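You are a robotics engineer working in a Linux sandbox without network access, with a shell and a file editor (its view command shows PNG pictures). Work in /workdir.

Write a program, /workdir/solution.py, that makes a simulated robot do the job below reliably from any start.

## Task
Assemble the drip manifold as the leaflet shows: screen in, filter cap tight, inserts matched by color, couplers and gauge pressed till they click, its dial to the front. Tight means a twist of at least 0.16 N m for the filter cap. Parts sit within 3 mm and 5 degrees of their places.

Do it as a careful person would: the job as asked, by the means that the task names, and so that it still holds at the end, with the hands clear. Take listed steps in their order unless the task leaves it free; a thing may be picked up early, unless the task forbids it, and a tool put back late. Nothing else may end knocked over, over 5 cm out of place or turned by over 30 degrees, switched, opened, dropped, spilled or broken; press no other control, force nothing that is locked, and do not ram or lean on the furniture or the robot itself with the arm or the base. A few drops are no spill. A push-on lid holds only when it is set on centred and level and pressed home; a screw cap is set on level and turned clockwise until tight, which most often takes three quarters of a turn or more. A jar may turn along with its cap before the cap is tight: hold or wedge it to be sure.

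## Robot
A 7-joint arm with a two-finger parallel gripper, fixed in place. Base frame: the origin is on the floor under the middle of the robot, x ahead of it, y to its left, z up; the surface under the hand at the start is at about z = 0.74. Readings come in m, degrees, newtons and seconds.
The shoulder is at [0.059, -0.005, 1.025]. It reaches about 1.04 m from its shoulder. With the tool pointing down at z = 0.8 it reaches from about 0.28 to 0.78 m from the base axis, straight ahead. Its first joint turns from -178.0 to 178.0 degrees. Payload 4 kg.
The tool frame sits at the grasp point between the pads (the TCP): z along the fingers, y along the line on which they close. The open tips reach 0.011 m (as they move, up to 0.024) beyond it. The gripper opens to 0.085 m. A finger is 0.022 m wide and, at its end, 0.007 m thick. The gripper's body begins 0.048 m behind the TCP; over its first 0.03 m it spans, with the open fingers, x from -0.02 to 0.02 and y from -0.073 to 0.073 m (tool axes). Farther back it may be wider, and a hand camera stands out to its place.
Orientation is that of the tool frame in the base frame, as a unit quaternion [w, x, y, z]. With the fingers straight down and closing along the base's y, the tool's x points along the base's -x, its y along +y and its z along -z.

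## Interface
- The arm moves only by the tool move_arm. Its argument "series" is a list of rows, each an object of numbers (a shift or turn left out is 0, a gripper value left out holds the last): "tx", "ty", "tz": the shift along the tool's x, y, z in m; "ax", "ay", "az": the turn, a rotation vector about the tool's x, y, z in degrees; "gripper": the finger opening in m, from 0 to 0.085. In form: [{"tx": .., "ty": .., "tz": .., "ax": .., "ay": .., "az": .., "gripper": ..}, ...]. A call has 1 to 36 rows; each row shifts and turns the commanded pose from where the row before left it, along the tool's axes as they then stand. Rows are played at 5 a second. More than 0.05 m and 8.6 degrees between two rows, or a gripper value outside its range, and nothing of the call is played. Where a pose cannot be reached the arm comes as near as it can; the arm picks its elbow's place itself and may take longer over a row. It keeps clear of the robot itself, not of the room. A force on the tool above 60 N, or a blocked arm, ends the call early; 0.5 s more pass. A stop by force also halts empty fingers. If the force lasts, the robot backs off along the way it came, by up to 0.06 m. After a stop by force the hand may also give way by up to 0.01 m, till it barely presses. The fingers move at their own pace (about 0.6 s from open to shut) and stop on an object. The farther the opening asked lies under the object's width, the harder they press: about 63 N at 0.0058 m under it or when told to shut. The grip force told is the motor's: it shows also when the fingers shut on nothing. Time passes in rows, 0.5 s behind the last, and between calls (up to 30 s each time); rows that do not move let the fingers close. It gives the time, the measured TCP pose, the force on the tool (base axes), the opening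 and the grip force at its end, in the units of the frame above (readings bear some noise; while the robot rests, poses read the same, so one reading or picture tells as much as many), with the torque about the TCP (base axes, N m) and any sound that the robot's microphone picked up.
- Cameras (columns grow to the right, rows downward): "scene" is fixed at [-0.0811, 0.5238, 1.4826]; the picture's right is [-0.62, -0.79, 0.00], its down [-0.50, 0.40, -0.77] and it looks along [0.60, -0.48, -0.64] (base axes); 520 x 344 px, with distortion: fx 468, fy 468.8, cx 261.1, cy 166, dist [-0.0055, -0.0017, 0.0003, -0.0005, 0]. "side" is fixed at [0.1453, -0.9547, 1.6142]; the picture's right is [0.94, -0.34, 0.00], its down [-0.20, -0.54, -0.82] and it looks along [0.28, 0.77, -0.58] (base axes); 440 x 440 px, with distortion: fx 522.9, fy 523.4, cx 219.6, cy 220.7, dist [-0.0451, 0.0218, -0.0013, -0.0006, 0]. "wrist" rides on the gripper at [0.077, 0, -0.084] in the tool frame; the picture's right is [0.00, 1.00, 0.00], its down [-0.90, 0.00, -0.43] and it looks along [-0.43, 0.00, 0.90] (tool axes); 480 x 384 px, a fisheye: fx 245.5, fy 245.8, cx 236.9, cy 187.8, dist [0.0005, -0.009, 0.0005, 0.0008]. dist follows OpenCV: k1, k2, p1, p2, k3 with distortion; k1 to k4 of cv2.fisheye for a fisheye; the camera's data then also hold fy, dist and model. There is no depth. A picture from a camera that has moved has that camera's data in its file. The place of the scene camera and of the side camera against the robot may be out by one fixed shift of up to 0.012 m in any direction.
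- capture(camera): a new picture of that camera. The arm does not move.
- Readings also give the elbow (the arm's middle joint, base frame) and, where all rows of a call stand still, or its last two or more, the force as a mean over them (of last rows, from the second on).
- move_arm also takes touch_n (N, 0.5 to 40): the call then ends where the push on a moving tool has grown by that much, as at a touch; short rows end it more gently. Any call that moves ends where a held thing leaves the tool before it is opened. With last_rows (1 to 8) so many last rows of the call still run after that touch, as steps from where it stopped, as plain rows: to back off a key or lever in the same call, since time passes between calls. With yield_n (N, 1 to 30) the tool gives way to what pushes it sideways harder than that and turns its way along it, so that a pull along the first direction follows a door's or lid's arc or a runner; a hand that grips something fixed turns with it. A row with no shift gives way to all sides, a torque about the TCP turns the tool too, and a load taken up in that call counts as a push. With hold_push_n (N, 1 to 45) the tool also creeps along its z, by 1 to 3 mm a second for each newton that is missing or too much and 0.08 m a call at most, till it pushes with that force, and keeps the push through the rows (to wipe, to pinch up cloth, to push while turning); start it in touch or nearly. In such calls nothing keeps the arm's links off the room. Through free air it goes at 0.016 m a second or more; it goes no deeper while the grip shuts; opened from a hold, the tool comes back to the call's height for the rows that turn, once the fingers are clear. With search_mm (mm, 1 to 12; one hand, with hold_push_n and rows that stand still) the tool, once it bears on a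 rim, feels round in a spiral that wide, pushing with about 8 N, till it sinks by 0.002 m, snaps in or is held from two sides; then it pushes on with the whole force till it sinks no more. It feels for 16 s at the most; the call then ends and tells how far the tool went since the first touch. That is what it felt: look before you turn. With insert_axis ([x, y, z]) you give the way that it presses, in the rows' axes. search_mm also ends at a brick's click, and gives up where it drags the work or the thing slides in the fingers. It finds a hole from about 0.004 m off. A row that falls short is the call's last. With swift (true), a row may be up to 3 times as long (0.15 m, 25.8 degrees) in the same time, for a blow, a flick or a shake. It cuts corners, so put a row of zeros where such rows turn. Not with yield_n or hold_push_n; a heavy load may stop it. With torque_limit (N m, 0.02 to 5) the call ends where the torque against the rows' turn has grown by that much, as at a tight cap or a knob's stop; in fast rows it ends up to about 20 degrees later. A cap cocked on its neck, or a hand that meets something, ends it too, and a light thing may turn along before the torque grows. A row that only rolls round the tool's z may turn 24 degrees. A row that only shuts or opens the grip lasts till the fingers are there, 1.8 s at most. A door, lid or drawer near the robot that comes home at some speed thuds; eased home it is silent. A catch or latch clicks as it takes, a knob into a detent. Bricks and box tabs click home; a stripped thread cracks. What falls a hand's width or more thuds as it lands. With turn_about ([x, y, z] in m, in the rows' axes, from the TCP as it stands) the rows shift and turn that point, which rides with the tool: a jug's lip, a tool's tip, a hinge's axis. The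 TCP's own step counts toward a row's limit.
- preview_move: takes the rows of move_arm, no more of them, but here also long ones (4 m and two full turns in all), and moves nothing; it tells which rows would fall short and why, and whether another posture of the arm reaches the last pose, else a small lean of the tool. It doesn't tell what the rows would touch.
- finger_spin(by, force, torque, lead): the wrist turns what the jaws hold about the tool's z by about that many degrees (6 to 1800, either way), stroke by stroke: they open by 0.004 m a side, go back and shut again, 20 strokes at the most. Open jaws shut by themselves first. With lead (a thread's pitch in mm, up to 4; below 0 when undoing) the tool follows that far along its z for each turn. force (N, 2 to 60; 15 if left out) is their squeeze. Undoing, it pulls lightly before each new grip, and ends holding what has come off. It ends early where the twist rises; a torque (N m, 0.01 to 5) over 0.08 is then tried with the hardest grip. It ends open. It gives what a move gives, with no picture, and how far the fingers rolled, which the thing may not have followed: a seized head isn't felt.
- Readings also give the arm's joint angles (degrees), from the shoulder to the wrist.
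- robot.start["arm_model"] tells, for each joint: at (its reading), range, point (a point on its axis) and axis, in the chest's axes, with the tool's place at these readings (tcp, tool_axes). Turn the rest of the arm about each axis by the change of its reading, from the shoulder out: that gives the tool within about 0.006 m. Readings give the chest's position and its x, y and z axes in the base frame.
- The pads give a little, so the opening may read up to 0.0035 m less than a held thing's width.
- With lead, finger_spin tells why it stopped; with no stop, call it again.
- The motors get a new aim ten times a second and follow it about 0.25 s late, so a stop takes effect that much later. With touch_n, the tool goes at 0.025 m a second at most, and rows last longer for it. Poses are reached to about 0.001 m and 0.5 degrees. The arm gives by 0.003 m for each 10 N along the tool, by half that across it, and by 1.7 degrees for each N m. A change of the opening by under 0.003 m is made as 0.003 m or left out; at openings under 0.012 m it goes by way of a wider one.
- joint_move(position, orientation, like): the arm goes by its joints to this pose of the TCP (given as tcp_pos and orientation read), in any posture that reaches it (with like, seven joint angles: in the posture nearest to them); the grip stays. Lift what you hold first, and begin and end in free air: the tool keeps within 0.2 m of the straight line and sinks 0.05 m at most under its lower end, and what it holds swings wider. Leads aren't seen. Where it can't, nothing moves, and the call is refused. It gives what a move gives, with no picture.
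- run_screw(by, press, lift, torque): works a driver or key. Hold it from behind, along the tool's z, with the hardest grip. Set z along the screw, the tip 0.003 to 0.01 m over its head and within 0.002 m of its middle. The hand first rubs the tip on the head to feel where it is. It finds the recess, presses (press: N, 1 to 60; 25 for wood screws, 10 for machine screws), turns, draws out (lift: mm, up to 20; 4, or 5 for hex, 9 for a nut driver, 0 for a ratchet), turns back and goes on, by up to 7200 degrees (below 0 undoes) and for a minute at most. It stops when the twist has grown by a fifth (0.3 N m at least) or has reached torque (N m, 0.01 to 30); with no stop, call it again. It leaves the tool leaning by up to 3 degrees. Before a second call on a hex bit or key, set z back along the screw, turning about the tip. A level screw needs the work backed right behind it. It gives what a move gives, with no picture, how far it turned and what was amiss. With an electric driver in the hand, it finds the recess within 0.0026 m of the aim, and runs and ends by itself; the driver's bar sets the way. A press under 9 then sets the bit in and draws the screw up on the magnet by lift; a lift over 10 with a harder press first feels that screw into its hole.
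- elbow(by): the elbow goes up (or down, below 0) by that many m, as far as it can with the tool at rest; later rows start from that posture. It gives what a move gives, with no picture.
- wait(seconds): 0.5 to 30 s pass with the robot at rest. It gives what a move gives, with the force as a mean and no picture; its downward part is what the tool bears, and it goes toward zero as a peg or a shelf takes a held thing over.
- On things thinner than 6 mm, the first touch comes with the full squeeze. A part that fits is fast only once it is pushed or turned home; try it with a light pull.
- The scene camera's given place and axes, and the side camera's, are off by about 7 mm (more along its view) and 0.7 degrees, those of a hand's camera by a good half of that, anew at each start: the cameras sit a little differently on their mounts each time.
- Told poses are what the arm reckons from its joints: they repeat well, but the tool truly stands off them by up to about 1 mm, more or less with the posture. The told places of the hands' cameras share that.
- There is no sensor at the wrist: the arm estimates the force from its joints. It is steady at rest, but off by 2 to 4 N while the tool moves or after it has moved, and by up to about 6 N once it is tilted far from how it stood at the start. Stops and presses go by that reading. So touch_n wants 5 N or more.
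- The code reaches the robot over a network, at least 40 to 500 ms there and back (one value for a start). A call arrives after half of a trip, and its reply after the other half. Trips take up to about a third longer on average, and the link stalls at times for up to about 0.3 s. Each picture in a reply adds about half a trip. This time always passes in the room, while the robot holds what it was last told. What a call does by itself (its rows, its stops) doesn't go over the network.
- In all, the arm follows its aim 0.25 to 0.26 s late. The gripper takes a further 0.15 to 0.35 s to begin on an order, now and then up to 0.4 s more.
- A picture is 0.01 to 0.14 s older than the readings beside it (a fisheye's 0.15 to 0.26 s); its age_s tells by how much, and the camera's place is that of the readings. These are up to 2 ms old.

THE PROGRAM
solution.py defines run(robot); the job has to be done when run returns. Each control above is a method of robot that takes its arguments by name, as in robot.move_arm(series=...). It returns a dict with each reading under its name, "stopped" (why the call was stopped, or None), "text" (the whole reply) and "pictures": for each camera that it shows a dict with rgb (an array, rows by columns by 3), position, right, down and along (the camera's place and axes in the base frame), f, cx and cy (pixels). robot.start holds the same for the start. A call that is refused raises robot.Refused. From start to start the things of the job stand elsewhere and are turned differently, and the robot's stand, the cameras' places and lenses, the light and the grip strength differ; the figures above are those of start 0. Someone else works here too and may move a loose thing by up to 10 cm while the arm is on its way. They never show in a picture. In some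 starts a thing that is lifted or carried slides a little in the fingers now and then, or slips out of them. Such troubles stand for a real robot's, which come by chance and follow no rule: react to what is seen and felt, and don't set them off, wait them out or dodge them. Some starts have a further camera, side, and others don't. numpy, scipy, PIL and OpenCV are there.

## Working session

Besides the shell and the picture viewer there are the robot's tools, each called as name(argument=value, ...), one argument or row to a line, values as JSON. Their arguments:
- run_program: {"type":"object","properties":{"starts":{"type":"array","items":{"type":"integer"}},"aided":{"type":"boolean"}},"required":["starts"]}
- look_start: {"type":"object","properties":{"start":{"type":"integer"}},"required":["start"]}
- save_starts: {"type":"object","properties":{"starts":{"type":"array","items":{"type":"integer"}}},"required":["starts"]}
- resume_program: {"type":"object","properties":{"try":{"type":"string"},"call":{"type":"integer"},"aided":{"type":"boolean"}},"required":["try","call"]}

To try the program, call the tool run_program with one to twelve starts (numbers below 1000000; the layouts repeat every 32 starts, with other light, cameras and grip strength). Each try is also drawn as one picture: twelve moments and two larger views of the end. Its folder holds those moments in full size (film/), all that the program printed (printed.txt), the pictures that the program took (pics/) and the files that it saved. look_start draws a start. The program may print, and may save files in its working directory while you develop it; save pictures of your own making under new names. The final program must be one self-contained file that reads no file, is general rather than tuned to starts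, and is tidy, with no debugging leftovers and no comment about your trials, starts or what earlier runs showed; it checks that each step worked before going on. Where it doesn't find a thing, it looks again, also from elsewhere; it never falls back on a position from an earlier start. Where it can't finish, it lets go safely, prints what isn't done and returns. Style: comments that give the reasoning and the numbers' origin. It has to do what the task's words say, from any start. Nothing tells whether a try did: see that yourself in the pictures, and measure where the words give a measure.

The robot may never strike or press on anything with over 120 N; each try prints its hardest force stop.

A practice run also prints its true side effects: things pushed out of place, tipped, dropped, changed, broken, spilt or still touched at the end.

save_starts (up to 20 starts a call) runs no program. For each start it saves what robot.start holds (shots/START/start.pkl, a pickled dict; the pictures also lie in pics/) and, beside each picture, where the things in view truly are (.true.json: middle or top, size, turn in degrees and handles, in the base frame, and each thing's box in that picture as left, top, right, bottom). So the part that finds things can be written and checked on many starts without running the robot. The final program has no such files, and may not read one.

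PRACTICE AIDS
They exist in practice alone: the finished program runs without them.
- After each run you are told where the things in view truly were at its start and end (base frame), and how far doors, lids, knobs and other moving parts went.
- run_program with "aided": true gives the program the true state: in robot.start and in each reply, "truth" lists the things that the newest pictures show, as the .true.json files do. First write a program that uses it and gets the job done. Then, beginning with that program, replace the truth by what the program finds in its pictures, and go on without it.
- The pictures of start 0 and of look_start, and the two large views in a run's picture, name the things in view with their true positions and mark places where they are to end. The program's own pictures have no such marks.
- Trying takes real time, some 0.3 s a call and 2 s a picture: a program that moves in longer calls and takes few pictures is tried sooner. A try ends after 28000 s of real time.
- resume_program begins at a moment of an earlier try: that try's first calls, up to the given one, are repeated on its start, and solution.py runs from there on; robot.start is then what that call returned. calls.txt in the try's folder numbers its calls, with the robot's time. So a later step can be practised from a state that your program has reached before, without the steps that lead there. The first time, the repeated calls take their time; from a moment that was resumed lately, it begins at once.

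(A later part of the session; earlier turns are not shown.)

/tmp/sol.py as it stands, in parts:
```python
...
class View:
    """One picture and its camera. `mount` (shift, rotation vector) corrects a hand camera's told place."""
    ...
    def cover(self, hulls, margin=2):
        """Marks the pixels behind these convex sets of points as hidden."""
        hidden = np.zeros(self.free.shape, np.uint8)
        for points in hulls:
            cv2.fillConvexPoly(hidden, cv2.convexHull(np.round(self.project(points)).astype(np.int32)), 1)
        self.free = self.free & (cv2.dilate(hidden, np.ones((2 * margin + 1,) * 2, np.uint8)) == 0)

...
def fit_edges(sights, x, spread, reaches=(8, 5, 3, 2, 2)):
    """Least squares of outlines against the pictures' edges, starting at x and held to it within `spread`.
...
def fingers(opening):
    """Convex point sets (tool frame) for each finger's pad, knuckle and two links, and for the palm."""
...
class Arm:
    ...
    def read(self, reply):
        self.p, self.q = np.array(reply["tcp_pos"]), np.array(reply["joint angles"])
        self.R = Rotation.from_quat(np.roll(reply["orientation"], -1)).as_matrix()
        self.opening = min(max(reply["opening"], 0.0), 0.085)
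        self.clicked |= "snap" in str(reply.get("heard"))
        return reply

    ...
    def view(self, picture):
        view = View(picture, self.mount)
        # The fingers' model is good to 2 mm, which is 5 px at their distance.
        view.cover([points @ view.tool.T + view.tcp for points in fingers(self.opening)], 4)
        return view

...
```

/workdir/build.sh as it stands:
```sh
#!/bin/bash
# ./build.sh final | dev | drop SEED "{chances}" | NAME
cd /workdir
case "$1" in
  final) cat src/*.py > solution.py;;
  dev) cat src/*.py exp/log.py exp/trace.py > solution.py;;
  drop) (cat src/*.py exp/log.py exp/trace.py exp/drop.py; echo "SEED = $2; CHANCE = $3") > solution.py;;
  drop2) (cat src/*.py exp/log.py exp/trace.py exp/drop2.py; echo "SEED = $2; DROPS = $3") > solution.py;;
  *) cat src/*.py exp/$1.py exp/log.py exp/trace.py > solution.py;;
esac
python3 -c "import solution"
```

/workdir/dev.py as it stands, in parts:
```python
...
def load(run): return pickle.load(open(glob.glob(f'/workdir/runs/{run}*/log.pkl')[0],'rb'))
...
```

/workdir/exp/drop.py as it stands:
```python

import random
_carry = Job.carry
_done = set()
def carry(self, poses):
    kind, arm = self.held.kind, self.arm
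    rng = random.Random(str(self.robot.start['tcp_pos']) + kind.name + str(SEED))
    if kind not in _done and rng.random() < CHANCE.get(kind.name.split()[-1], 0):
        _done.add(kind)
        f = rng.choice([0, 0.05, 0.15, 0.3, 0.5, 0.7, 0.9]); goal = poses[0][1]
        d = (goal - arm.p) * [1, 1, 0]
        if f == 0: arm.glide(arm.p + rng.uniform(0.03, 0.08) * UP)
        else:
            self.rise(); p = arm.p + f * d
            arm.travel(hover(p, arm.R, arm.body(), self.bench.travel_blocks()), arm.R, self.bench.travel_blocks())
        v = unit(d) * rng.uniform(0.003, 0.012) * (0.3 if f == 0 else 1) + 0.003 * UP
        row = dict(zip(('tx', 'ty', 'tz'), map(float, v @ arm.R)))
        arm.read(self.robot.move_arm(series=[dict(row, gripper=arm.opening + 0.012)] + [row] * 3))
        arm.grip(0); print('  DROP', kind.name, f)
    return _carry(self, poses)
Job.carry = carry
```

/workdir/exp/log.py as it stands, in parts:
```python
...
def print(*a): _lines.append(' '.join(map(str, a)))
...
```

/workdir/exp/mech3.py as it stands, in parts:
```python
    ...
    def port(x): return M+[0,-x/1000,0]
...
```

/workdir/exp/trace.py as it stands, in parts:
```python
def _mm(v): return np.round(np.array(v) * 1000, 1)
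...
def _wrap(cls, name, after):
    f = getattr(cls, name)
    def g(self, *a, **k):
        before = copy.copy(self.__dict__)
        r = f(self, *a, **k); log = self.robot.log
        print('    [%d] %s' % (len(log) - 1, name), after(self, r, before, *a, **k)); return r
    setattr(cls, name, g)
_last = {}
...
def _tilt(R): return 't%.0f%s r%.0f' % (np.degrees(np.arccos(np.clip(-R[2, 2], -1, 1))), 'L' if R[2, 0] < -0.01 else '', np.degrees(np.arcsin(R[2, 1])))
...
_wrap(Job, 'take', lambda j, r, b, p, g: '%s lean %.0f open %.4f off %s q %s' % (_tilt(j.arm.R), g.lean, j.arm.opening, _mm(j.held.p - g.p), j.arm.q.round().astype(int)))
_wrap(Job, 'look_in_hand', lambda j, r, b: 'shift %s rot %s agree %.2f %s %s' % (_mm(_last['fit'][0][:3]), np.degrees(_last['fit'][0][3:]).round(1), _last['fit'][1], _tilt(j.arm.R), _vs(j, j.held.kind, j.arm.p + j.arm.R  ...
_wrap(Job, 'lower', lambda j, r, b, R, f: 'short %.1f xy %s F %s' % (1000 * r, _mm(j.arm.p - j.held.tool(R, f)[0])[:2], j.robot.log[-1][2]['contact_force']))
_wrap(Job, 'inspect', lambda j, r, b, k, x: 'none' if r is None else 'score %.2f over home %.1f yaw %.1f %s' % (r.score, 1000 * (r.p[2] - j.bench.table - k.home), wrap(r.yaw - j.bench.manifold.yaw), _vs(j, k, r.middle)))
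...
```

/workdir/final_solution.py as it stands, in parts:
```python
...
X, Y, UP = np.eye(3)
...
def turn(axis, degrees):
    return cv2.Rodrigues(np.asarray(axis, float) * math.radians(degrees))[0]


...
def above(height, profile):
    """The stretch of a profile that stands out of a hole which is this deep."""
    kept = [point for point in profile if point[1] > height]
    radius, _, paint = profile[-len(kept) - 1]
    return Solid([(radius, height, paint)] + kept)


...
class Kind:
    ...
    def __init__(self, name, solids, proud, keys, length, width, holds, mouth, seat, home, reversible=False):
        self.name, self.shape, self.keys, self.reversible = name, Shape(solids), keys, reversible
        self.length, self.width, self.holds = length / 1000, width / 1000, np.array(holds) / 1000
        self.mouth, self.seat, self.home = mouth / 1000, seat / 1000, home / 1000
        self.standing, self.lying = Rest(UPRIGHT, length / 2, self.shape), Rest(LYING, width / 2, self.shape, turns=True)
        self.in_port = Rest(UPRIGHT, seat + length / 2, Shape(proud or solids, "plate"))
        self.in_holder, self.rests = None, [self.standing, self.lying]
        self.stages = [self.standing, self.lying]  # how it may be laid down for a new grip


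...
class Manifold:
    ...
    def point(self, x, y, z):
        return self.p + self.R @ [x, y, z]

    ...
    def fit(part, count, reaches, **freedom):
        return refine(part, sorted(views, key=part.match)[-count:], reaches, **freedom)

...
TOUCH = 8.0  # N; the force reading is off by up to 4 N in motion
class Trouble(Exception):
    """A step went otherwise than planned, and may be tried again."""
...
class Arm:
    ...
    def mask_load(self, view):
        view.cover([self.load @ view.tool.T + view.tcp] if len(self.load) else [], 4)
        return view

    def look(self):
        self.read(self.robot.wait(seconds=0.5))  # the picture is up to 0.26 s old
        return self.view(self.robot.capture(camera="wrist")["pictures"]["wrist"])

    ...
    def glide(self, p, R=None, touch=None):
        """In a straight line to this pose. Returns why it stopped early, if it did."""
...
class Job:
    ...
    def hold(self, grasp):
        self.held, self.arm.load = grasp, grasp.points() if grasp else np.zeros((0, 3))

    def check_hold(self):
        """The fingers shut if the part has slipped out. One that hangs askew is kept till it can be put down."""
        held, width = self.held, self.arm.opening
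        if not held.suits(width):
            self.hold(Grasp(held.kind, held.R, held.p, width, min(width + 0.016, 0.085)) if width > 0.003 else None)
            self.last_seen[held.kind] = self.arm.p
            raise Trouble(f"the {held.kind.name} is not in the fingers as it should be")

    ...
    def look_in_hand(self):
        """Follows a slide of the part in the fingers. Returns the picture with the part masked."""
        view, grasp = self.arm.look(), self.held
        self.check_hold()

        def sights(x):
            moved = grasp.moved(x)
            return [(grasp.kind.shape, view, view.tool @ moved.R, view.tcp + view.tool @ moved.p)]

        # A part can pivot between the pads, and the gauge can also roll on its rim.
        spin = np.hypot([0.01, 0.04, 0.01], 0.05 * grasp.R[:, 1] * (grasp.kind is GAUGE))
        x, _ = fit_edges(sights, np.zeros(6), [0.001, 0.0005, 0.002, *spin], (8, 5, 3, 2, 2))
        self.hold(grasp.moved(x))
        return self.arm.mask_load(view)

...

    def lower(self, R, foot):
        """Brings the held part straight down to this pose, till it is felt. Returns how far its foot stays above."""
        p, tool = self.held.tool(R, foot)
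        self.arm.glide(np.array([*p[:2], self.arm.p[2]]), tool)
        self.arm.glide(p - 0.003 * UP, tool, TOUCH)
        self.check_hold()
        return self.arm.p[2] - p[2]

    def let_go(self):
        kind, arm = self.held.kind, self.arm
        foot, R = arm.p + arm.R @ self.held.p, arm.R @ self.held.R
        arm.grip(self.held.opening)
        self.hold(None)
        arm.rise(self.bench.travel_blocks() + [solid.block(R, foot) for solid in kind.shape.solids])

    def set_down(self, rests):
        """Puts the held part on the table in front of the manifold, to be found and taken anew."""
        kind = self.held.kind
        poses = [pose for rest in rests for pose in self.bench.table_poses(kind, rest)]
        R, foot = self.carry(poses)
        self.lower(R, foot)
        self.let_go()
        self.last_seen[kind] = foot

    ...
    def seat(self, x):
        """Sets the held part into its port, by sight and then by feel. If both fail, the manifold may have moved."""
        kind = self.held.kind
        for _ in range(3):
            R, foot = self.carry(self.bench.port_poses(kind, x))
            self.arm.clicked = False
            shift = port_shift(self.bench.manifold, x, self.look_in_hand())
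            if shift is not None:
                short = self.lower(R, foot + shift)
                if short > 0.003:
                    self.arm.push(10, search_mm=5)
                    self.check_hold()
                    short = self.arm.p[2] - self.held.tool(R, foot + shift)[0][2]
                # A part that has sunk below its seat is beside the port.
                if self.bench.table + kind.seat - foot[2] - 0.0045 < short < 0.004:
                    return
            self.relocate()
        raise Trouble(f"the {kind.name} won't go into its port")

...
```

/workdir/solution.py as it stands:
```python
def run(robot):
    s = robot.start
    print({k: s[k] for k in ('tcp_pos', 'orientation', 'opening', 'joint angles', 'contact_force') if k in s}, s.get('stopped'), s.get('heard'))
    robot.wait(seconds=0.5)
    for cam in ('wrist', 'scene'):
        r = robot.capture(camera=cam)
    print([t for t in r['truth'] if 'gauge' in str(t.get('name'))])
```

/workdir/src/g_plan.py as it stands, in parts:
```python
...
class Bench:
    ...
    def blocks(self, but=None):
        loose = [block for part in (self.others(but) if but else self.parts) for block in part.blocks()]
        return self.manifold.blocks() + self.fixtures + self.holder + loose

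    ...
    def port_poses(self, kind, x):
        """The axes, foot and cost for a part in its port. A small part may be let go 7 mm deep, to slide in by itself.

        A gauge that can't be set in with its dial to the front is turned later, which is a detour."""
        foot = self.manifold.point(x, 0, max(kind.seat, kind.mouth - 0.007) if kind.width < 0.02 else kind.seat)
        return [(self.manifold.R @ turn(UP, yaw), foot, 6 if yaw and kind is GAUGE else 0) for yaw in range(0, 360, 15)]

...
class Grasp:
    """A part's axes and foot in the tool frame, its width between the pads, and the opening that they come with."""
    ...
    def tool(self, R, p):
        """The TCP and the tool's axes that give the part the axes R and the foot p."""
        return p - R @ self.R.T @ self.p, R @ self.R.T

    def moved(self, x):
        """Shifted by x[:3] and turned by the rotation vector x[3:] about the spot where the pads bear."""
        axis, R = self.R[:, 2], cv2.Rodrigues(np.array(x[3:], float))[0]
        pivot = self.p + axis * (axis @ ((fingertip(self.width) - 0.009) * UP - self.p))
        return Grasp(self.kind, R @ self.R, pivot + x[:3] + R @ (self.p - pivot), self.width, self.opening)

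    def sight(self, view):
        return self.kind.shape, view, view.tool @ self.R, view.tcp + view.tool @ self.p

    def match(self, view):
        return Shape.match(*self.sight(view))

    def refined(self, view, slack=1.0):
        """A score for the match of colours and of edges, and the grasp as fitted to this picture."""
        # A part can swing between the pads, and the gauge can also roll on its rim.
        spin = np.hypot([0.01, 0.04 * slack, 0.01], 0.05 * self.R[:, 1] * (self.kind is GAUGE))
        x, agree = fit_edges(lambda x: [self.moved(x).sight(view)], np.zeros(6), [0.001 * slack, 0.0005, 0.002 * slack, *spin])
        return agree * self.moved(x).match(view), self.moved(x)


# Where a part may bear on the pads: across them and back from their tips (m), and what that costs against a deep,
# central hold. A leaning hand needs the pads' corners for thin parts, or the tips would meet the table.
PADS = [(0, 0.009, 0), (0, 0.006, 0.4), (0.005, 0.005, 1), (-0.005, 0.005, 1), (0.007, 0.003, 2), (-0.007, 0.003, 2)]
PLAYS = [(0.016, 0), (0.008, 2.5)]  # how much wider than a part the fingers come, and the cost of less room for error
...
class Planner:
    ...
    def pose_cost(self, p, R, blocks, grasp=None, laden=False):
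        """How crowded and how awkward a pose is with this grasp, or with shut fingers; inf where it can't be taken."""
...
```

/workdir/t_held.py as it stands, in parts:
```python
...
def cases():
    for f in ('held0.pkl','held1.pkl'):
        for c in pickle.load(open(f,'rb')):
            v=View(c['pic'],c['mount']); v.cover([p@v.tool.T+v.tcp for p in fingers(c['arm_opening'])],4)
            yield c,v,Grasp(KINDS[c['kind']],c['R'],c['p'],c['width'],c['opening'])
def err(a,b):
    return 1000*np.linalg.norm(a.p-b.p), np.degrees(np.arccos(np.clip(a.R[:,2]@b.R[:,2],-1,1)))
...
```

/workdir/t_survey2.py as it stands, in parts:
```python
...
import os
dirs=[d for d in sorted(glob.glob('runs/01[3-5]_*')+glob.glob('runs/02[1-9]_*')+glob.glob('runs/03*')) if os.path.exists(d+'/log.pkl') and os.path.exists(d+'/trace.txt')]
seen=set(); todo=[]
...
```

```bash
cd /workdir; grep -H "look_in_hand" runs/01[2-9]*/trace.txt runs/02*/trace.txt | awk '{for(i=1;i<=NF;i++) if($i=="agree") print $(i+1), $0}' | sort -n | cut -c1-210 | sed 's/runs\///; s/\/trace.txt//' | head -12; cat runs/01[2-9]*/trace.txt runs/02*/trace.txt | grep -c look_in_hand; cat > t_held3.py <<'E'
from t_held import *
import collections
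rows=collections.defaultdict(list)
for c,v,g in cases():
    s,h=g.refined(v)
    for name,x in dict(down6=[0,0,-.006,0,0,0],down12=[0,0,-.012,0,0,0],side6=[.006,0,0,0,0,0],side_6=[-.006,0,0,0,0,0],sw20=[0,0,0,0,.35,0],sw_20=[0,0,0,0,-.35,0],sw45=[0,0,-.008,0,.8,0],sw_45=[0,0,-.008,0,-.8,0]).items():
        s2,h2=g.moved(np.array(x,float)).refined(v); e=err(h2,h)
        rows[c['kind'].split()[-1],name].append((s2,*e))
for k,r in sorted(rows.items(),key=lambda e:e[0][0]):
    r=np.array(r); bad=(r[:,1]>4)|(r[:,2]>8)
    print(k,'n',len(r),'bad',bad.sum(),'caught@.15',(bad&(r[:,0]<.15)).sum(),'@.25',(bad&(r[:,0]<.25)).sum(),'med err',np.median(r[:,1:],0).round(1))
E
python3 t_held3.py
```

```text
0.33 026_start41:    [719] look_in_hand shift [ 1.2  0.4 -0.4] rot [0.  1.1 0.1] agree 0.33 t40L r0 vs truth [ 0.9 -4.1 -0.2] tilt 5 yaw -90.0
0.46 021_start17:    [192] look_in_hand shift [-0.5  0.3  0.1] rot [-0.  -4.1  0.1] agree 0.46 t40L r0 vs truth [ 0.8 -1.7 -0.6] tilt 2 yaw -90.0
0.48 013_start19:    [197] look_in_hand shift [ 0.1 -0.1 -0.1] rot [ 0. -1.  0.] agree 0.48 t50 r0 vs truth [0.7 1.  0.7] tilt 0 yaw -180.0
0.50 025_start44:    [737] look_in_hand shift [ 0.1 -0.  -0.3] rot [-0.1 -0.1 -0. ] agree 0.50 t5 r-0 vs truth [0.  0.1 5.7] tilt 179 yaw -170.0
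0.50 025_start44:    [825] look_in_hand shift [-0.1 -0.1 -0. ] rot [-0. -1. -0.] agree 0.50 t5 r-0 vs truth [-0.2  0.   6.6] tilt 180 yaw -170.0
0.51 025_start41:    [109] look_in_hand shift [-0.   0.  -0.8] rot [ 0.1 -0.3  0.1] agree 0.51 t60 r0 vs truth [ 0.  -0.4 -1.2] tilt 180 yaw -41.0
0.51 026_start41:    [111] look_in_hand shift [ 0.3  0.1 -0.6] rot [-0.1 -0.4 -0.1] agree 0.51 t60 r0 vs truth [ 1.1  0.  -0.9] tilt 2 yaw -145.0
0.52 025_start44:    [615] look_in_hand shift [-0.5  0.1  3.5] rot [-0.  -3.9 -0. ] agree 0.52 t0 r0 vs truth [-0.7 -0.5  8.2] tilt 180 yaw -169.0
0.53 025_start44:    [632] look_in_hand shift [ 0.2 -0.1  1.5] rot [-0. -1. -0.] agree 0.53 t4 r0 vs truth [-0.2 -0.1  5.8] tilt 179 yaw -169.0
0.53 025_start44:    [703] look_in_hand shift [-0.6  0.1  3.9] rot [-0.1 -3.7 -0. ] agree 0.53 t0 r0 vs truth [-0.  -1.1  7.9] tilt 180 yaw -170.0
0.53 027_start47:    [783] look_in_hand shift [ 0.6 -0.1  0.1] rot [ 0.8  1.2 -0. ] agree 0.53 t40L r0 vs truth [-0.1 -0.1  0. ] tilt 1 yaw 13.0
0.54 025_start44:    [263] look_in_hand shift [-0.9  0.1  5.4] rot [ 0.  -4.6  0. ] agree 0.54 t0 r-0 vs truth [-0.5 -0.5  6.8] tilt 180 yaw -149.0
270
('cap', 'down6') n 7 bad 0 caught@.15 0 @.25 0 med err [0.3 1. ]
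('cap', 'down12') n 7 bad 6 caught@.15 1 @.25 2 med err [7.1 0.7]
('cap', 'side6') n 7 bad 2 caught@.15 0 @.25 0 med err [2.1 4. ]
('cap', 'side_6') n 7 bad 1 caught@.15 0 @.25 0 med err [2.2 4.1]
('cap', 'sw20') n 7 bad 7 caught@.15 0 @.25 0 med err [ 5.8 17.3]
('cap', 'sw_20') n 7 bad 7 caught@.15 0 @.25 0 med err [ 8.8 19.5]
('cap', 'sw45') n 7 bad 7 caught@.15 1 @.25 7 med err [19.8 45.9]
('cap', 'sw_45') n 7 bad 7 caught@.15 0 @.25 1 med err [19.7 46.3]
('coupler', 'down6') n 22 bad 1 caught@.15 0 @.25 0 med err [0.3 0.2]
('coupler', 'down12') n 22 bad 22 caught@.15 8 @.25 9 med err [6.8 0.7]
('coupler', 'side6') n 22 bad 7 caught@.15 0 @.25 2 med err [0.9 0.5]
('coupler', 'side_6') n 22 bad 6 caught@.15 0 @.25 0 med err [2.  1.8]
('coupler', 'sw20') n 22 bad 18 caught@.15 0 @.25 1 med err [ 3.4 13.4]
('coupler', 'sw_20') n 22 bad 9 caught@.15 1 @.25 3 med err [1.9 3.8]
('coupler', 'sw45') n 22 bad 22 caught@.15 18 @.25 22 med err [19.2 45.5]
('coupler', 'sw_45') n 22 bad 22 caught@.15 6 @.25 9 med err [19.1 43.9]
('gauge', 'down6') n 11 bad 1 caught@.15 0 @.25 0 med err [0.6 0.6]
('gauge', 'down12') n 11 bad 11 caught@.15 8 @.25 8 med err [10.5  0.6]
('gauge', 'side6') n 11 bad 4 caught@.15 2 @.25 2 med err [3.3 2.4]
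('gauge', 'side_6') n 11 bad 3 caught@.15 1 @.25 2 med err [3.2 4.2]
('gauge', 'sw20') n 11 bad 11 caught@.15 1 @.25 8 med err [14.  17.6]
('gauge', 'sw_20') n 11 bad 4 caught@.15 2 @.25 2 med err [3.6 4.3]
('gauge', 'sw45') n 11 bad 11 caught@.15 9 @.25 10 med err [40.5 45.3]
('gauge', 'sw_45') n 11 bad 11 caught@.15 10 @.25 11 med err [43.9 45.6]
('insert', 'down6') n 21 bad 1 caught@.15 0 @.25 0 med err [1.9 0.6]
('insert', 'down12') n 21 bad 21 caught@.15 20 @.25 21 med err [12.1  0.1]
('insert', 'side6') n 21 bad 20 caught@.15 0 @.25 0 med err [5.2 3.3]
('insert', 'side_6') n 21 bad 21 caught@.15 0 @.25 0 med err [5.1 3. ]
('insert', 'sw20') n 21 bad 21 caught@.15 2 @.25 18 med err [11.1 19.8]
('insert', 'sw_20') n 21 bad 21 caught@.15 0 @.25 9 med err [10.3 19.6]
('insert', 'sw45') n 21 bad 21 caught@.15 17 @.25 21 med err [28.7 46. ]
('insert', 'sw_45') n 21 bad 21 caught@.15 21 @.25 21 med err [29.2 45.8]
('screen', 'down6') n 7 bad 0 caught@.15 0 @.25 0 med err [1.9 0.4]
('screen', 'down12') n 7 bad 7 caught@.15 1 @.25 1 med err [10.3  3.2]
('screen', 'side6') n 7 bad 3 caught@.15 0 @.25 0 med err [3.4 3.9]
('screen', 'side_6') n 7 bad 7 caught@.15 0 @.25 0 med err [5.9 1.3]
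('screen', 'sw20') n 7 bad 7 caught@.15 3 @.25 6 med err [22.1 19.3]
('screen', 'sw_20') n 7 bad 7 caught@.15 6 @.25 7 med err [22.6 19.8]
('screen', 'sw45') n 7 bad 7 caught@.15 7 @.25 7 med err [53.7 45.9]
('screen', 'sw_45') n 7 bad 7 caught@.15 0 @.25 1 med err [51.4 46.7]
```

```bash
cd /workdir; python3 - <<'E'
p='src/g_plan.py'; s=open(p).read()
i=s.index("    def sight(self, view):\n        return self.kind.shape, view, view.tool"); j=s.index("\n\n# Where a part may bear on the pads")
s=s[:i]+'''    def fitted(self, view):
        """The share of the part's outline that lies on edges of this picture, and the grasp that fits them best."""
        def sights(x):
            moved = self.moved(x)
            return [(self.kind.shape, view, view.tool @ moved.R, view.tcp + view.tool @ moved.p)]

        # A part can pivot between the pads, and the gauge can also roll on its rim.
        spin = np.hypot([0.01, 0.04, 0.01], 0.05 * self.R[:, 1] * (self.kind is GAUGE))
        x, agree = fit_edges(sights, np.zeros(6), [0.001, 0.0005, 0.002, *spin])
        return agree, self.moved(x)
'''+s[j:]
open(p,'w').write(s)
E
cat > t_held3.py <<'E'
from t_held import *
import collections
def follow(g,v,pen):
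    down=(-UP@v.tool)*[1,0,1]
    fits=[(g.moved(np.r_[d*down,0,0,0]).fitted(v),d) for d in (0,.006,.012)]
    return max(fits,key=lambda f:f[0][0]-pen*(f[1]>0))[0]
for pen in (9,0.1,0.2):
  rows=collections.defaultdict(list)
  for c,v,g in cases():
    s,h=g.fitted(v); down=(-UP@v.tool)*[1,0,1]
    for name,x in dict(nom=np.zeros(6),down5=np.r_[-.005*down,0,0,0],down9=np.r_[-.009*down,0,0,0],down13=np.r_[-.013*down,0,0,0],sw25=[0,0,-.005,0,.44,0],sw_25=[0,0,-.005,0,-.44,0],sw50=[0,0,-.01,0,.87,0],sw_50=[0,0,-.01,0,-.87,0]).items():
        s2,h2=follow(g.moved(np.array(x,float)),v,pen); e=err(h2,h)
        rows[name[:2] if name[0]=='s' else name,c['kind'].split()[-1]].append((s2,*e))
  print('penalty',pen)
  for name in ('nom','down5','down9','down13','sw'):
    print('  ',name,end=': ')
    for k in ('screen','cap','insert','coupler','gauge'):
        r=np.array(rows[name,k]); bad=(r[:,1]>(1.5 if name=='nom' else 4))|(r[:,2]>8)
        print(k,'%d/%d bad, %d caught;'%(bad.sum(),len(r),(bad&(r[:,0]<.3)).sum()),end=' ')
    print()
c=pickle.load(open('held_swing.pkl','rb'))[0]; v=View(c['pic'],c['mount']); v.cover([p@v.tool.T+v.tcp for p in fingers(.0419)],4); g=Grasp(GAUGE,c['R'],c['p'],.042,.058)
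print([g.moved(np.r_[0,0,d,0,0,0]).fitted(v)[0] for d in (0,.006,.012)])
E
python3 t_held3.py
```

```text
penalty 9
   nom: screen 0/7 bad, 0 caught; cap 0/7 bad, 0 caught; insert 0/21 bad, 0 caught; coupler 0/22 bad, 0 caught; gauge 0/11 bad, 0 caught; 
   down5: screen 1/7 bad, 0 caught; cap 0/7 bad, 0 caught; insert 0/21 bad, 0 caught; coupler 1/22 bad, 0 caught; gauge 0/11 bad, 0 caught; 
   down9: screen 1/7 bad, 0 caught; cap 0/7 bad, 0 caught; insert 3/21 bad, 2 caught; coupler 9/22 bad, 6 caught; gauge 3/11 bad, 0 caught; 
   down13: screen 7/7 bad, 0 caught; cap 6/7 bad, 2 caught; insert 21/21 bad, 21 caught; coupler 22/22 bad, 7 caught; gauge 11/11 bad, 8 caught; 
   sw: screen 28/28 bad, 20 caught; cap 28/28 bad, 11 caught; insert 84/84 bad, 76 caught; coupler 88/88 bad, 61 caught; gauge 44/44 bad, 39 caught; 
penalty 0.1
   nom: screen 0/7 bad, 0 caught; cap 0/7 bad, 0 caught; insert 0/21 bad, 0 caught; coupler 0/22 bad, 0 caught; gauge 0/11 bad, 0 caught; 
   down5: screen 1/7 bad, 0 caught; cap 0/7 bad, 0 caught; insert 0/21 bad, 0 caught; coupler 1/22 bad, 0 caught; gauge 0/11 bad, 0 caught; 
   down9: screen 1/7 bad, 0 caught; cap 0/7 bad, 0 caught; insert 0/21 bad, 0 caught; coupler 1/22 bad, 0 caught; gauge 0/11 bad, 0 caught; 
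   down13: screen 1/7 bad, 0 caught; cap 0/7 bad, 0 caught; insert 0/21 bad, 0 caught; coupler 0/22 bad, 0 caught; gauge 0/11 bad, 0 caught; 
   sw: screen 28/28 bad, 19 caught; cap 28/28 bad, 4 caught; insert 84/84 bad, 39 caught; coupler 88/88 bad, 41 caught; gauge 44/44 bad, 28 caught; 
penalty 0.2
   nom: screen 0/7 bad, 0 caught; cap 0/7 bad, 0 caught; insert 0/21 bad, 0 caught; coupler 0/22 bad, 0 caught; gauge 0/11 bad, 0 caught; 
   down5: screen 1/7 bad, 0 caught; cap 0/7 bad, 0 caught; insert 0/21 bad, 0 caught; coupler 1/22 bad, 0 caught; gauge 0/11 bad, 0 caught; 
   down9: screen 1/7 bad, 0 caught; cap 0/7 bad, 0 caught; insert 0/21 bad, 0 caught; coupler 1/22 bad, 0 caught; gauge 0/11 bad, 0 caught; 
   down13: screen 1/7 bad, 0 caught; cap 0/7 bad, 0 caught; insert 0/21 bad, 0 caught; coupler 2/22 bad, 0 caught; gauge 0/11 bad, 0 caught; 
   sw: screen 28/28 bad, 19 caught; cap 28/28 bad, 7 caught; insert 84/84 bad, 51 caught; coupler 88/88 bad, 46 caught; gauge 44/44 bad, 34 caught; 
[0.009009009009009009, 0.10434782608695652, 0.46218487394957986]
```

```bash
cd /workdir; cat > t_held3.py <<'E'
from t_held import *
import collections
def fits(g,v):
    down=(-UP@v.tool)*[1,0,1]; out=[]
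    for d in (0,.006,.012):
        a,h=g.moved(np.r_[d*down,0,0,0]).fitted(v); out.append((a,h.kind.shape.match(v,v.tool@h.R,v.tcp+v.tool@h.p),d>0,h))
    return out
data=[]
for c,v,g in cases():
    s,h=g.fitted(v); down=(-UP@v.tool)*[1,0,1]
    for name,x in dict(nom=np.zeros(6),down5=np.r_[-.005*down,0,0,0],down9=np.r_[-.009*down,0,0,0],down13=np.r_[-.013*down,0,0,0],sw25=[0,0,-.005,0,.44,0],sw_25=[0,0,-.005,0,-.44,0],sw50=[0,0,-.01,0,.87,0],sw_50=[0,0,-.01,0,-.87,0]).items():
        data.append((name[:2],c['kind'].split()[-1],[(a,m,sl,err(k,h)) for a,m,sl,k in fits(g.moved(np.array(x,float)),v)]))
c=pickle.load(open('held_swing.pkl','rb'))[0]; v=View(c['pic'],c['mount']); v.cover([p@v.tool.T+v.tcp for p in fingers(.0419)],4); g=Grasp(GAUGE,c['R'],c['p'],.042,.058)
real=fits(g,v); print([(round(a,2),round(m,2)) for a,m,_,_ in real])
for label,f,thr in [('a-.25',lambda a,m,s:a-.25*s,.3),('a-.3',lambda a,m,s:a-.3*s,.3),('am-.15',lambda a,m,s:a*m-.15*s,.25),('am-.2',lambda a,m,s:a*m-.2*s,.25),('am-.25',lambda a,m,s:a*m-.25*s,.25)]:
    R=collections.defaultdict(list)
    for name,k,F in data:
        a,m,s,e=max(F,key=lambda t:f(*t[:3])); sc=f(a,m,s); bad=e[0]>4 or e[1]>8
        R[name].append((sc<thr,bad,sc,k=='gauge'))
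    out=label
    for name,r in R.items():
        r=np.array(r,float); rej,bad,ga=r[:,0]>0,r[:,1]>0,r[:,3]>0
        out+=' | %s rejected %d, bad kept %d (gauge %d) of %d'%(name,rej.sum(),(bad&~rej).sum(),(bad&~rej&ga).sum(),len(r))+(' min %.2f'%r[:,2].min() if name=='no' else '')
    print(out,'| real %.2f'%max(f(*t[:3]) for t in real))
E
python3 t_held3.py
```

```text
[(0.01, 0.48), (0.11, 0.73), (0.49, 0.87)]
a-.25 | no rejected 0, bad kept 0 (gauge 0) of 68 min 0.60 | do rejected 0, bad kept 7 (gauge 0) of 204 | sw rejected 199, bad kept 73 (gauge 5) of 272 | real 0.24
a-.3 | no rejected 0, bad kept 0 (gauge 0) of 68 min 0.60 | do rejected 0, bad kept 9 (gauge 0) of 204 | sw rejected 201, bad kept 71 (gauge 5) of 272 | real 0.19
am-.15 | no rejected 0, bad kept 0 (gauge 0) of 68 min 0.35 | do rejected 2, bad kept 6 (gauge 1) of 204 | sw rejected 210, bad kept 62 (gauge 2) of 272 | real 0.28
am-.2 | no rejected 0, bad kept 0 (gauge 0) of 68 min 0.35 | do rejected 3, bad kept 5 (gauge 0) of 204 | sw rejected 214, bad kept 58 (gauge 2) of 272 | real 0.23
am-.25 | no rejected 0, bad kept 0 (gauge 0) of 68 min 0.35 | do rejected 3, bad kept 7 (gauge 0) of 204 | sw rejected 216, bad kept 56 (gauge 2) of 272 | real 0.18
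```

```bash
cd /workdir; python3 - <<'E'
p='src/h_job.py'; s=open(p).read()
i=s.index('        view, grasp = self.arm.look(), self.held\n'); j=s.index('        return self.arm.mask_load(view)')
s=s[:i]+'''        view, fits = self.arm.look(), []
        self.check_hold()
        # A fit reaches about 6 mm, so longer slides down the pads are tried too. They count 0.3 less,
        # as some stretch of an outline finds an edge anywhere. A right fit has about half of it on edges, or more.
        for slide, doubt in ((0, 0), (0.006, 0.3), (0.012, 0.3)):
            agree, grasp = self.held.moved(np.r_[-slide * view.tool[2] * [1, 0, 1], 0, 0, 0]).fitted(view)
            fits.append((agree - doubt, grasp))
        agree, grasp = max(fits, key=lambda fit: fit[0])
        if agree < 0.3:
            raise Trouble(f"the {grasp.kind.name} has swung round in the fingers")
        self.hold(grasp)
'''+s[j:]
old=s[s.index('    def lower(self, R, foot):'):s.index('    def let_go(self):')]
new='''    def lower(self, R, foot, further):
        """Brings the held part straight down to this pose, or `further` till it is felt. Returns how far its foot stays above."""
        arm, (p, tool) = self.arm, self.held.tool(R, foot)
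        arm.glide(np.array([*p[:2], arm.p[2]]), tool)
        # The arm gives by 3 mm for 10 N, so aiming that much too low is a gentle way to meet something.
        felt = arm.glide(p - 0.003 * UP, tool, TOUCH)
        if further and not felt and arm.p[2] < p[2] - 0.002:
            arm.glide(p - further * UP, tool, TOUCH)
        self.check_hold()
        return arm.p[2] - p[2]

'''
s=s.replace(old,new)
s=s.replace('''        self.lower(R, foot)
''','''        self.lower(R, foot, 0.02)
''')
s=s.replace('''                short = self.lower(R, foot + shift)
''','''                short = self.lower(R, foot + shift, 0.009 if kind.release == kind.seat else 0)
''')
old='''                # A part that has sunk below its seat is beside the port.
                if self.bench.table + kind.seat - foot[2] - 0.0045 < short < 0.004:
'''
new='''                # A part that has sunk 6 mm below its seat is beside the port, or no longer points into it.
                if kind.seat - kind.release - 0.006 < short < 0.004:
'''
assert old in s; s=s.replace(old,new)
open(p,'w').write(s)
p='src/d_things.py'; s=open(p).read()
old='''        self.mouth, self.seat, self.home = mouth / 1000, seat / 1000, home / 1000
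'''
new=old+'''        self.release = self.mouth - 0.007 if width < 20 else self.seat  # let go 7 mm deep, a small part slides in by itself
'''
assert old in s; open(p,'w').write(s.replace(old,new))
p='src/g_plan.py'; s=open(p).read()
old=s[s.index('        """The axes, foot and cost for a part in its port.'):s.index('        return [(self.manifold.R @ turn(UP, yaw), foot, 6')]
new='''        """The axes, foot and cost for a part in its port. A gauge whose dial isn't to the front has to be turned later."""
        foot = self.manifold.point(x, 0, kind.release)
'''
open(p,'w').write(s.replace(old,new))
p='exp/trace.py'; s=open(p).read()
s=s.replace("_wrap(Job, 'lower', lambda j, r, b, R, f:","_wrap(Job, 'lower', lambda j, r, b, R, f, more:")
s=s.replace("'shift %s rot %s agree %.2f %s %s' % (_mm(_last['fit'][0][:3]), np.degrees(_last['fit'][0][3:]).round(1), _last['fit'][1], _tilt(j.arm.R),","'fits %s %s %s' % (np.round(_fits[-3:], 2), _tilt(j.arm.R),")
s+='''_fits = []; _fitted = Grasp.fitted
def _fit2(self, view):
    r = _fitted(self, view); _fits.append(r[0]); return r
Grasp.fitted = _fit2
'''
open(p,'w').write(s)
E
./build.sh final; awk 'length > 130 {print FILENAME": "FNR": "length}' solution.py; diff final_solution.py solution.py; sed -n 1,22p exp/trace.py
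```

```text
483a484
>         self.release = self.mouth - 0.007 if width < 20 else self.seat  # let go 7 mm deep, a small part slides in by itself
1059,1062c1060,1061
<         """The axes, foot and cost for a part in its port. A small part may be let go 7 mm deep, to slide in by itself.
< 
<         A gauge that can't be set in with its dial to the front is turned later, which is a detour."""
<         foot = self.manifold.point(x, 0, max(kind.seat, kind.mouth - 0.007) if kind.width < 0.02 else kind.seat)
---
>         """The axes, foot and cost for a part in its port. A gauge whose dial isn't to the front has to be turned later."""
>         foot = self.manifold.point(x, 0, kind.release)
1098a1098,1108
>     def fitted(self, view):
>         """The share of the part's outline that lies on edges of this picture, and the grasp that fits them best."""
>         def sights(x):
>             moved = self.moved(x)
>             return [(self.kind.shape, view, view.tool @ moved.R, view.tcp + view.tool @ moved.p)]
> 
>         # A part can pivot between the pads, and the gauge can also roll on its rim.
>         spin = np.hypot([0.01, 0.04, 0.01], 0.05 * self.R[:, 1] * (self.kind is GAUGE))
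>         x, agree = fit_edges(sights, np.zeros(6), [0.001, 0.0005, 0.002, *spin])
>         return agree, self.moved(x)
> 
1396c1406
<         view, grasp = self.arm.look(), self.held
---
>         view, fits = self.arm.look(), []
1398,1406c1408,1416
< 
<         def sights(x):
<             moved = grasp.moved(x)
<             return [(grasp.kind.shape, view, view.tool @ moved.R, view.tcp + view.tool @ moved.p)]
< 
<         # A part can pivot between the pads, and the gauge can also roll on its rim.
<         spin = np.hypot([0.01, 0.04, 0.01], 0.05 * grasp.R[:, 1] * (grasp.kind is GAUGE))
<         x, _ = fit_edges(sights, np.zeros(6), [0.001, 0.0005, 0.002, *spin], (8, 5, 3, 2, 2))
<         self.hold(grasp.moved(x))
---
>         # A fit reaches about 6 mm, so longer slides down the pads are tried too. They count 0.3 less,
>         # as some stretch of an outline finds an edge anywhere. A right fit has about half of it on edges, or more.
>         for slide, doubt in ((0, 0), (0.006, 0.3), (0.012, 0.3)):
>             agree, grasp = self.held.moved(np.r_[-slide * view.tool[2] * [1, 0, 1], 0, 0, 0]).fitted(view)
>             fits.append((agree - doubt, grasp))
>         agree, grasp = max(fits, key=lambda fit: fit[0])
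>         if agree < 0.3:
>             raise Trouble(f"the {grasp.kind.name} has swung round in the fingers")
>         self.hold(grasp)
1424,1428c1434,1441
<     def lower(self, R, foot):
<         """Brings the held part straight down to this pose, till it is felt. Returns how far its foot stays above."""
<         p, tool = self.held.tool(R, foot)
<         self.arm.glide(np.array([*p[:2], self.arm.p[2]]), tool)
<         self.arm.glide(p - 0.003 * UP, tool, TOUCH)
---
>     def lower(self, R, foot, further):
>         """Brings the held part straight down to this pose, or `further` till it is felt. Returns how far its foot stays above."""
>         arm, (p, tool) = self.arm, self.held.tool(R, foot)
>         arm.glide(np.array([*p[:2], arm.p[2]]), tool)
>         # The arm gives by 3 mm for 10 N, so aiming that much too low is a gentle way to meet something.
>         felt = arm.glide(p - 0.003 * UP, tool, TOUCH)
>         if further and not felt and arm.p[2] < p[2] - 0.002:
>             arm.glide(p - further * UP, tool, TOUCH)
1430c1443
<         return self.arm.p[2] - p[2]
---
>         return arm.p[2] - p[2]
1444c1457
<         self.lower(R, foot)
---
>         self.lower(R, foot, 0.02)
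1511c1524
<                 short = self.lower(R, foot + shift)
---
>                 short = self.lower(R, foot + shift, 0.009 if kind.release == kind.seat else 0)
1516,1517c1529,1530
<                 # A part that has sunk below its seat is beside the port.
<                 if self.bench.table + kind.seat - foot[2] - 0.0045 < short < 0.004:
---
>                 # A part that has sunk 6 mm below its seat is beside the port, or no longer points into it.
>                 if kind.seat - kind.release - 0.006 < short < 0.004:


def _mm(v): return np.round(np.array(v) * 1000, 1)
def _truth(job, kind, near):
    name = kind.name.replace(' insert', ' flow insert')
    T = [t for t in (job.robot.truth or []) if t['name'] == name]
    return min(T, key=lambda t: np.linalg.norm(t['centre'] - near)) if T else None
def _vs(job, kind, middle):
    t = _truth(job, kind, middle)
    return '' if t is None else 'vs truth %s tilt %s yaw %s' % (_mm(middle - t['centre']), t['tilt'], t['yaw'])
def _wrap(cls, name, after):
    f = getattr(cls, name)
    def g(self, *a, **k):
        before = copy.copy(self.__dict__)
        r = f(self, *a, **k); log = self.robot.log
        print('    [%d] %s' % (len(log) - 1, name), after(self, r, before, *a, **k)); return r
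    setattr(cls, name, g)
_last = {}
_fit = fit_edges
def fit_edges(*a, **k):
    r = _fit(*a, **k); _last['fit'] = r; return r
_refine = refine
```

```bash
cd /workdir; ./build.sh dev; cat > exp/swing.py <<'E'

import random
_take = Job.take
_done = {}
def take(self, part, grasp):
    kind = part.kind; name = kind.name.split()[-1]
    n = _done.get(kind, 0)
    if part.rest is kind.in_port or grasp.lean > 5 or n >= (3 if name == 'coupler' else 1) or len(self.tried) > 1:
        return _take(self, part, grasp)
    _done[kind] = n + 1
    rng = random.Random(str(self.robot.start['tcp_pos']) + kind.name + str(n))
    slide, swing = rng.choice([(0.008, 0), (0.011, 0), (0.004, 15), (0.004, -15), (0.003, 30), (0.003, -30), (0.002, 45), (0.002, -45)])
    real = grasp.moved(np.array([0, 0, slide, 0, math.radians(swing), 0]))
    if self.planner.pose_cost(*real.tool(part.R, part.p), self.bench.blocks(but=part), real) == np.inf:
        slide, swing = 0.009, 0
        real = grasp.moved(np.array([0, 0, slide, 0, 0, 0]))
    print('  INJ', kind.name[:6], slide, swing)
    _take(self, part, real)
    self.arm.glide(self.arm.p + 0.035 * UP)
    self.hold(grasp)
Job.take = take
E
```

```text
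(no output)
```

run_program(
  starts=[2148],
  aided=true,
)

```text
start 2148: the program ran to its end; ended at 787 s after 361 calls; force stops 0; side effects: none; picture: runs/033_start2148/film.png
truly, at the start (base frame, m): filter screen middle [0.508, 0.425, 0.775], turned -66.0 degrees; red flow insert middle [0.661, -0.13, 0.761], turned -91.0 degrees; green flow insert middle [0.569, -0.128, 0.761], turned -91.0 degrees; blue flow insert middle [0.615, -0.129, 0.761], turned -91.0 degrees; filter cap middle [0.688, 0.444, 0.762], turned -68.0 degrees; pressure gauge middle [0.713, -0.131, 0.781], turned -91.0 degrees; hose coupler middle [0.555, -0.209, 0.756], turned -96.0 degrees; hose coupler middle [0.592, -0.266, 0.768], turned -97.0 degrees; hose coupler middle [0.741, -0.254, 0.756], turned -29.0 degrees; drip manifold middle [0.64, 0.14, 0.779], turned -90.0 degrees
truly, at the end (base frame, m): filter screen middle [0.64, 0.266, 0.807], turned -80.0 degrees; red flow insert middle [0.64, 0.11, 0.816], turned -61.0 degrees; green flow insert middle [0.64, 0.045, 0.816], turned -76.0 degrees; blue flow insert middle [0.641, -0.02, 0.816], turned -76.0 degrees; filter cap middle [0.64, 0.265, 0.826], turned -67.0 degrees; pressure gauge middle [0.64, 0.185, 0.828], turned -91.0 degrees; hose coupler middle [0.64, 0.11, 0.826], turned 38.0 degrees; hose coupler middle [0.64, 0.045, 0.826], turned -11.0 degrees; hose coupler middle [0.64, -0.02, 0.826], turned -166.0 degrees; drip manifold middle [0.64, 0.14, 0.779], turned -90.0 degrees; leaflet middle [0.929, 0.054, 0.873], turned -79.0 degrees; parts holder middle [0.64, -0.129, 0.751], turned -91.0 degrees
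 9 fitted
calls 362 pics 62 cpu 93
```

```bash
cd /workdir; grep "look_in_hand\|lower" runs/033_start2148/trace.txt | cut -c1-150; ./build.sh swing
```

```text
    [50] look_in_hand fits [0.98 0.79 0.57] t0 r-0 vs truth [0.3 0.2 0.9] tilt 1 yaw -81.0
    [52] lower short 0.4 xy [-0.3  0.5] F [-0.4, 0.7, 5.0]
    [74] look_in_hand fits [0.79 0.73 0.61] t20 r0 vs truth [-0.6 -0.3 -1. ] tilt 0 yaw -69.0
    [76] lower short -0.4 xy [-0.7  0.3] F [-2.4, -0.7, 4.4]
    [119] look_in_hand fits [1.   0.98 0.72] t0 r0 vs truth [0.2 0.8 0.3] tilt 1 yaw -61.0
    [121] lower short -3.6 xy [-0.5 -0.2] F [1.6, 1.9, -1.8]
    [144] look_in_hand fits [1. 1. 0.] t0 r-0 vs truth [ 0.8 -0.3  0.3] tilt 0 yaw -76.0
    [146] lower short -3.1 xy [-0.2 -0.3] F [1.6, 1.9, -1.3]
    [168] look_in_hand fits [1. 1. 0.] t0 r-0 vs truth [ 0.2  0.8 -0.3] tilt 1 yaw -76.0
    [170] lower short -3.1 xy [-0.7 -0.1] F [-0.4, 0.0, -1.4]
    [193] lower short -0.6 xy [ 0.2 -1.3] F [1.7, 0.4, 3.9]
    [221] look_in_hand fits [0.65 0.72 0.49] t50 r-0 vs truth [0.6 0.6 0.6] tilt 0 yaw 39.0
    [223] lower short 0.1 xy [0.6 0.4] F [-0.8, 0.4, 4.0]
    [268] look_in_hand fits [0.96 0.97 0.34] t0 r-0 vs truth [-0.   0.7  0.2] tilt 0 yaw -11.0
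    [270] lower short -0.2 xy [-0.6  0.1] F [1.5, 2.1, -0.6]
    [294] look_in_hand fits [0.96 0.95 0.14] t30L r-0 vs truth [-0.6  1.1 -0.8] tilt 1 yaw -165.0
    [296] lower short 15.2 xy [0.1 0.8] F [0.7, 2.4, 0.7]
    [344] look_in_hand fits [0.81 0.83 0.54] t0 r0 vs truth [-0.5  0.7 -0.9] tilt 0 yaw -91.0
    [346] lower short -0.7 xy [-0.8 -0. ] F [0.8, -0.8, 3.7]
```

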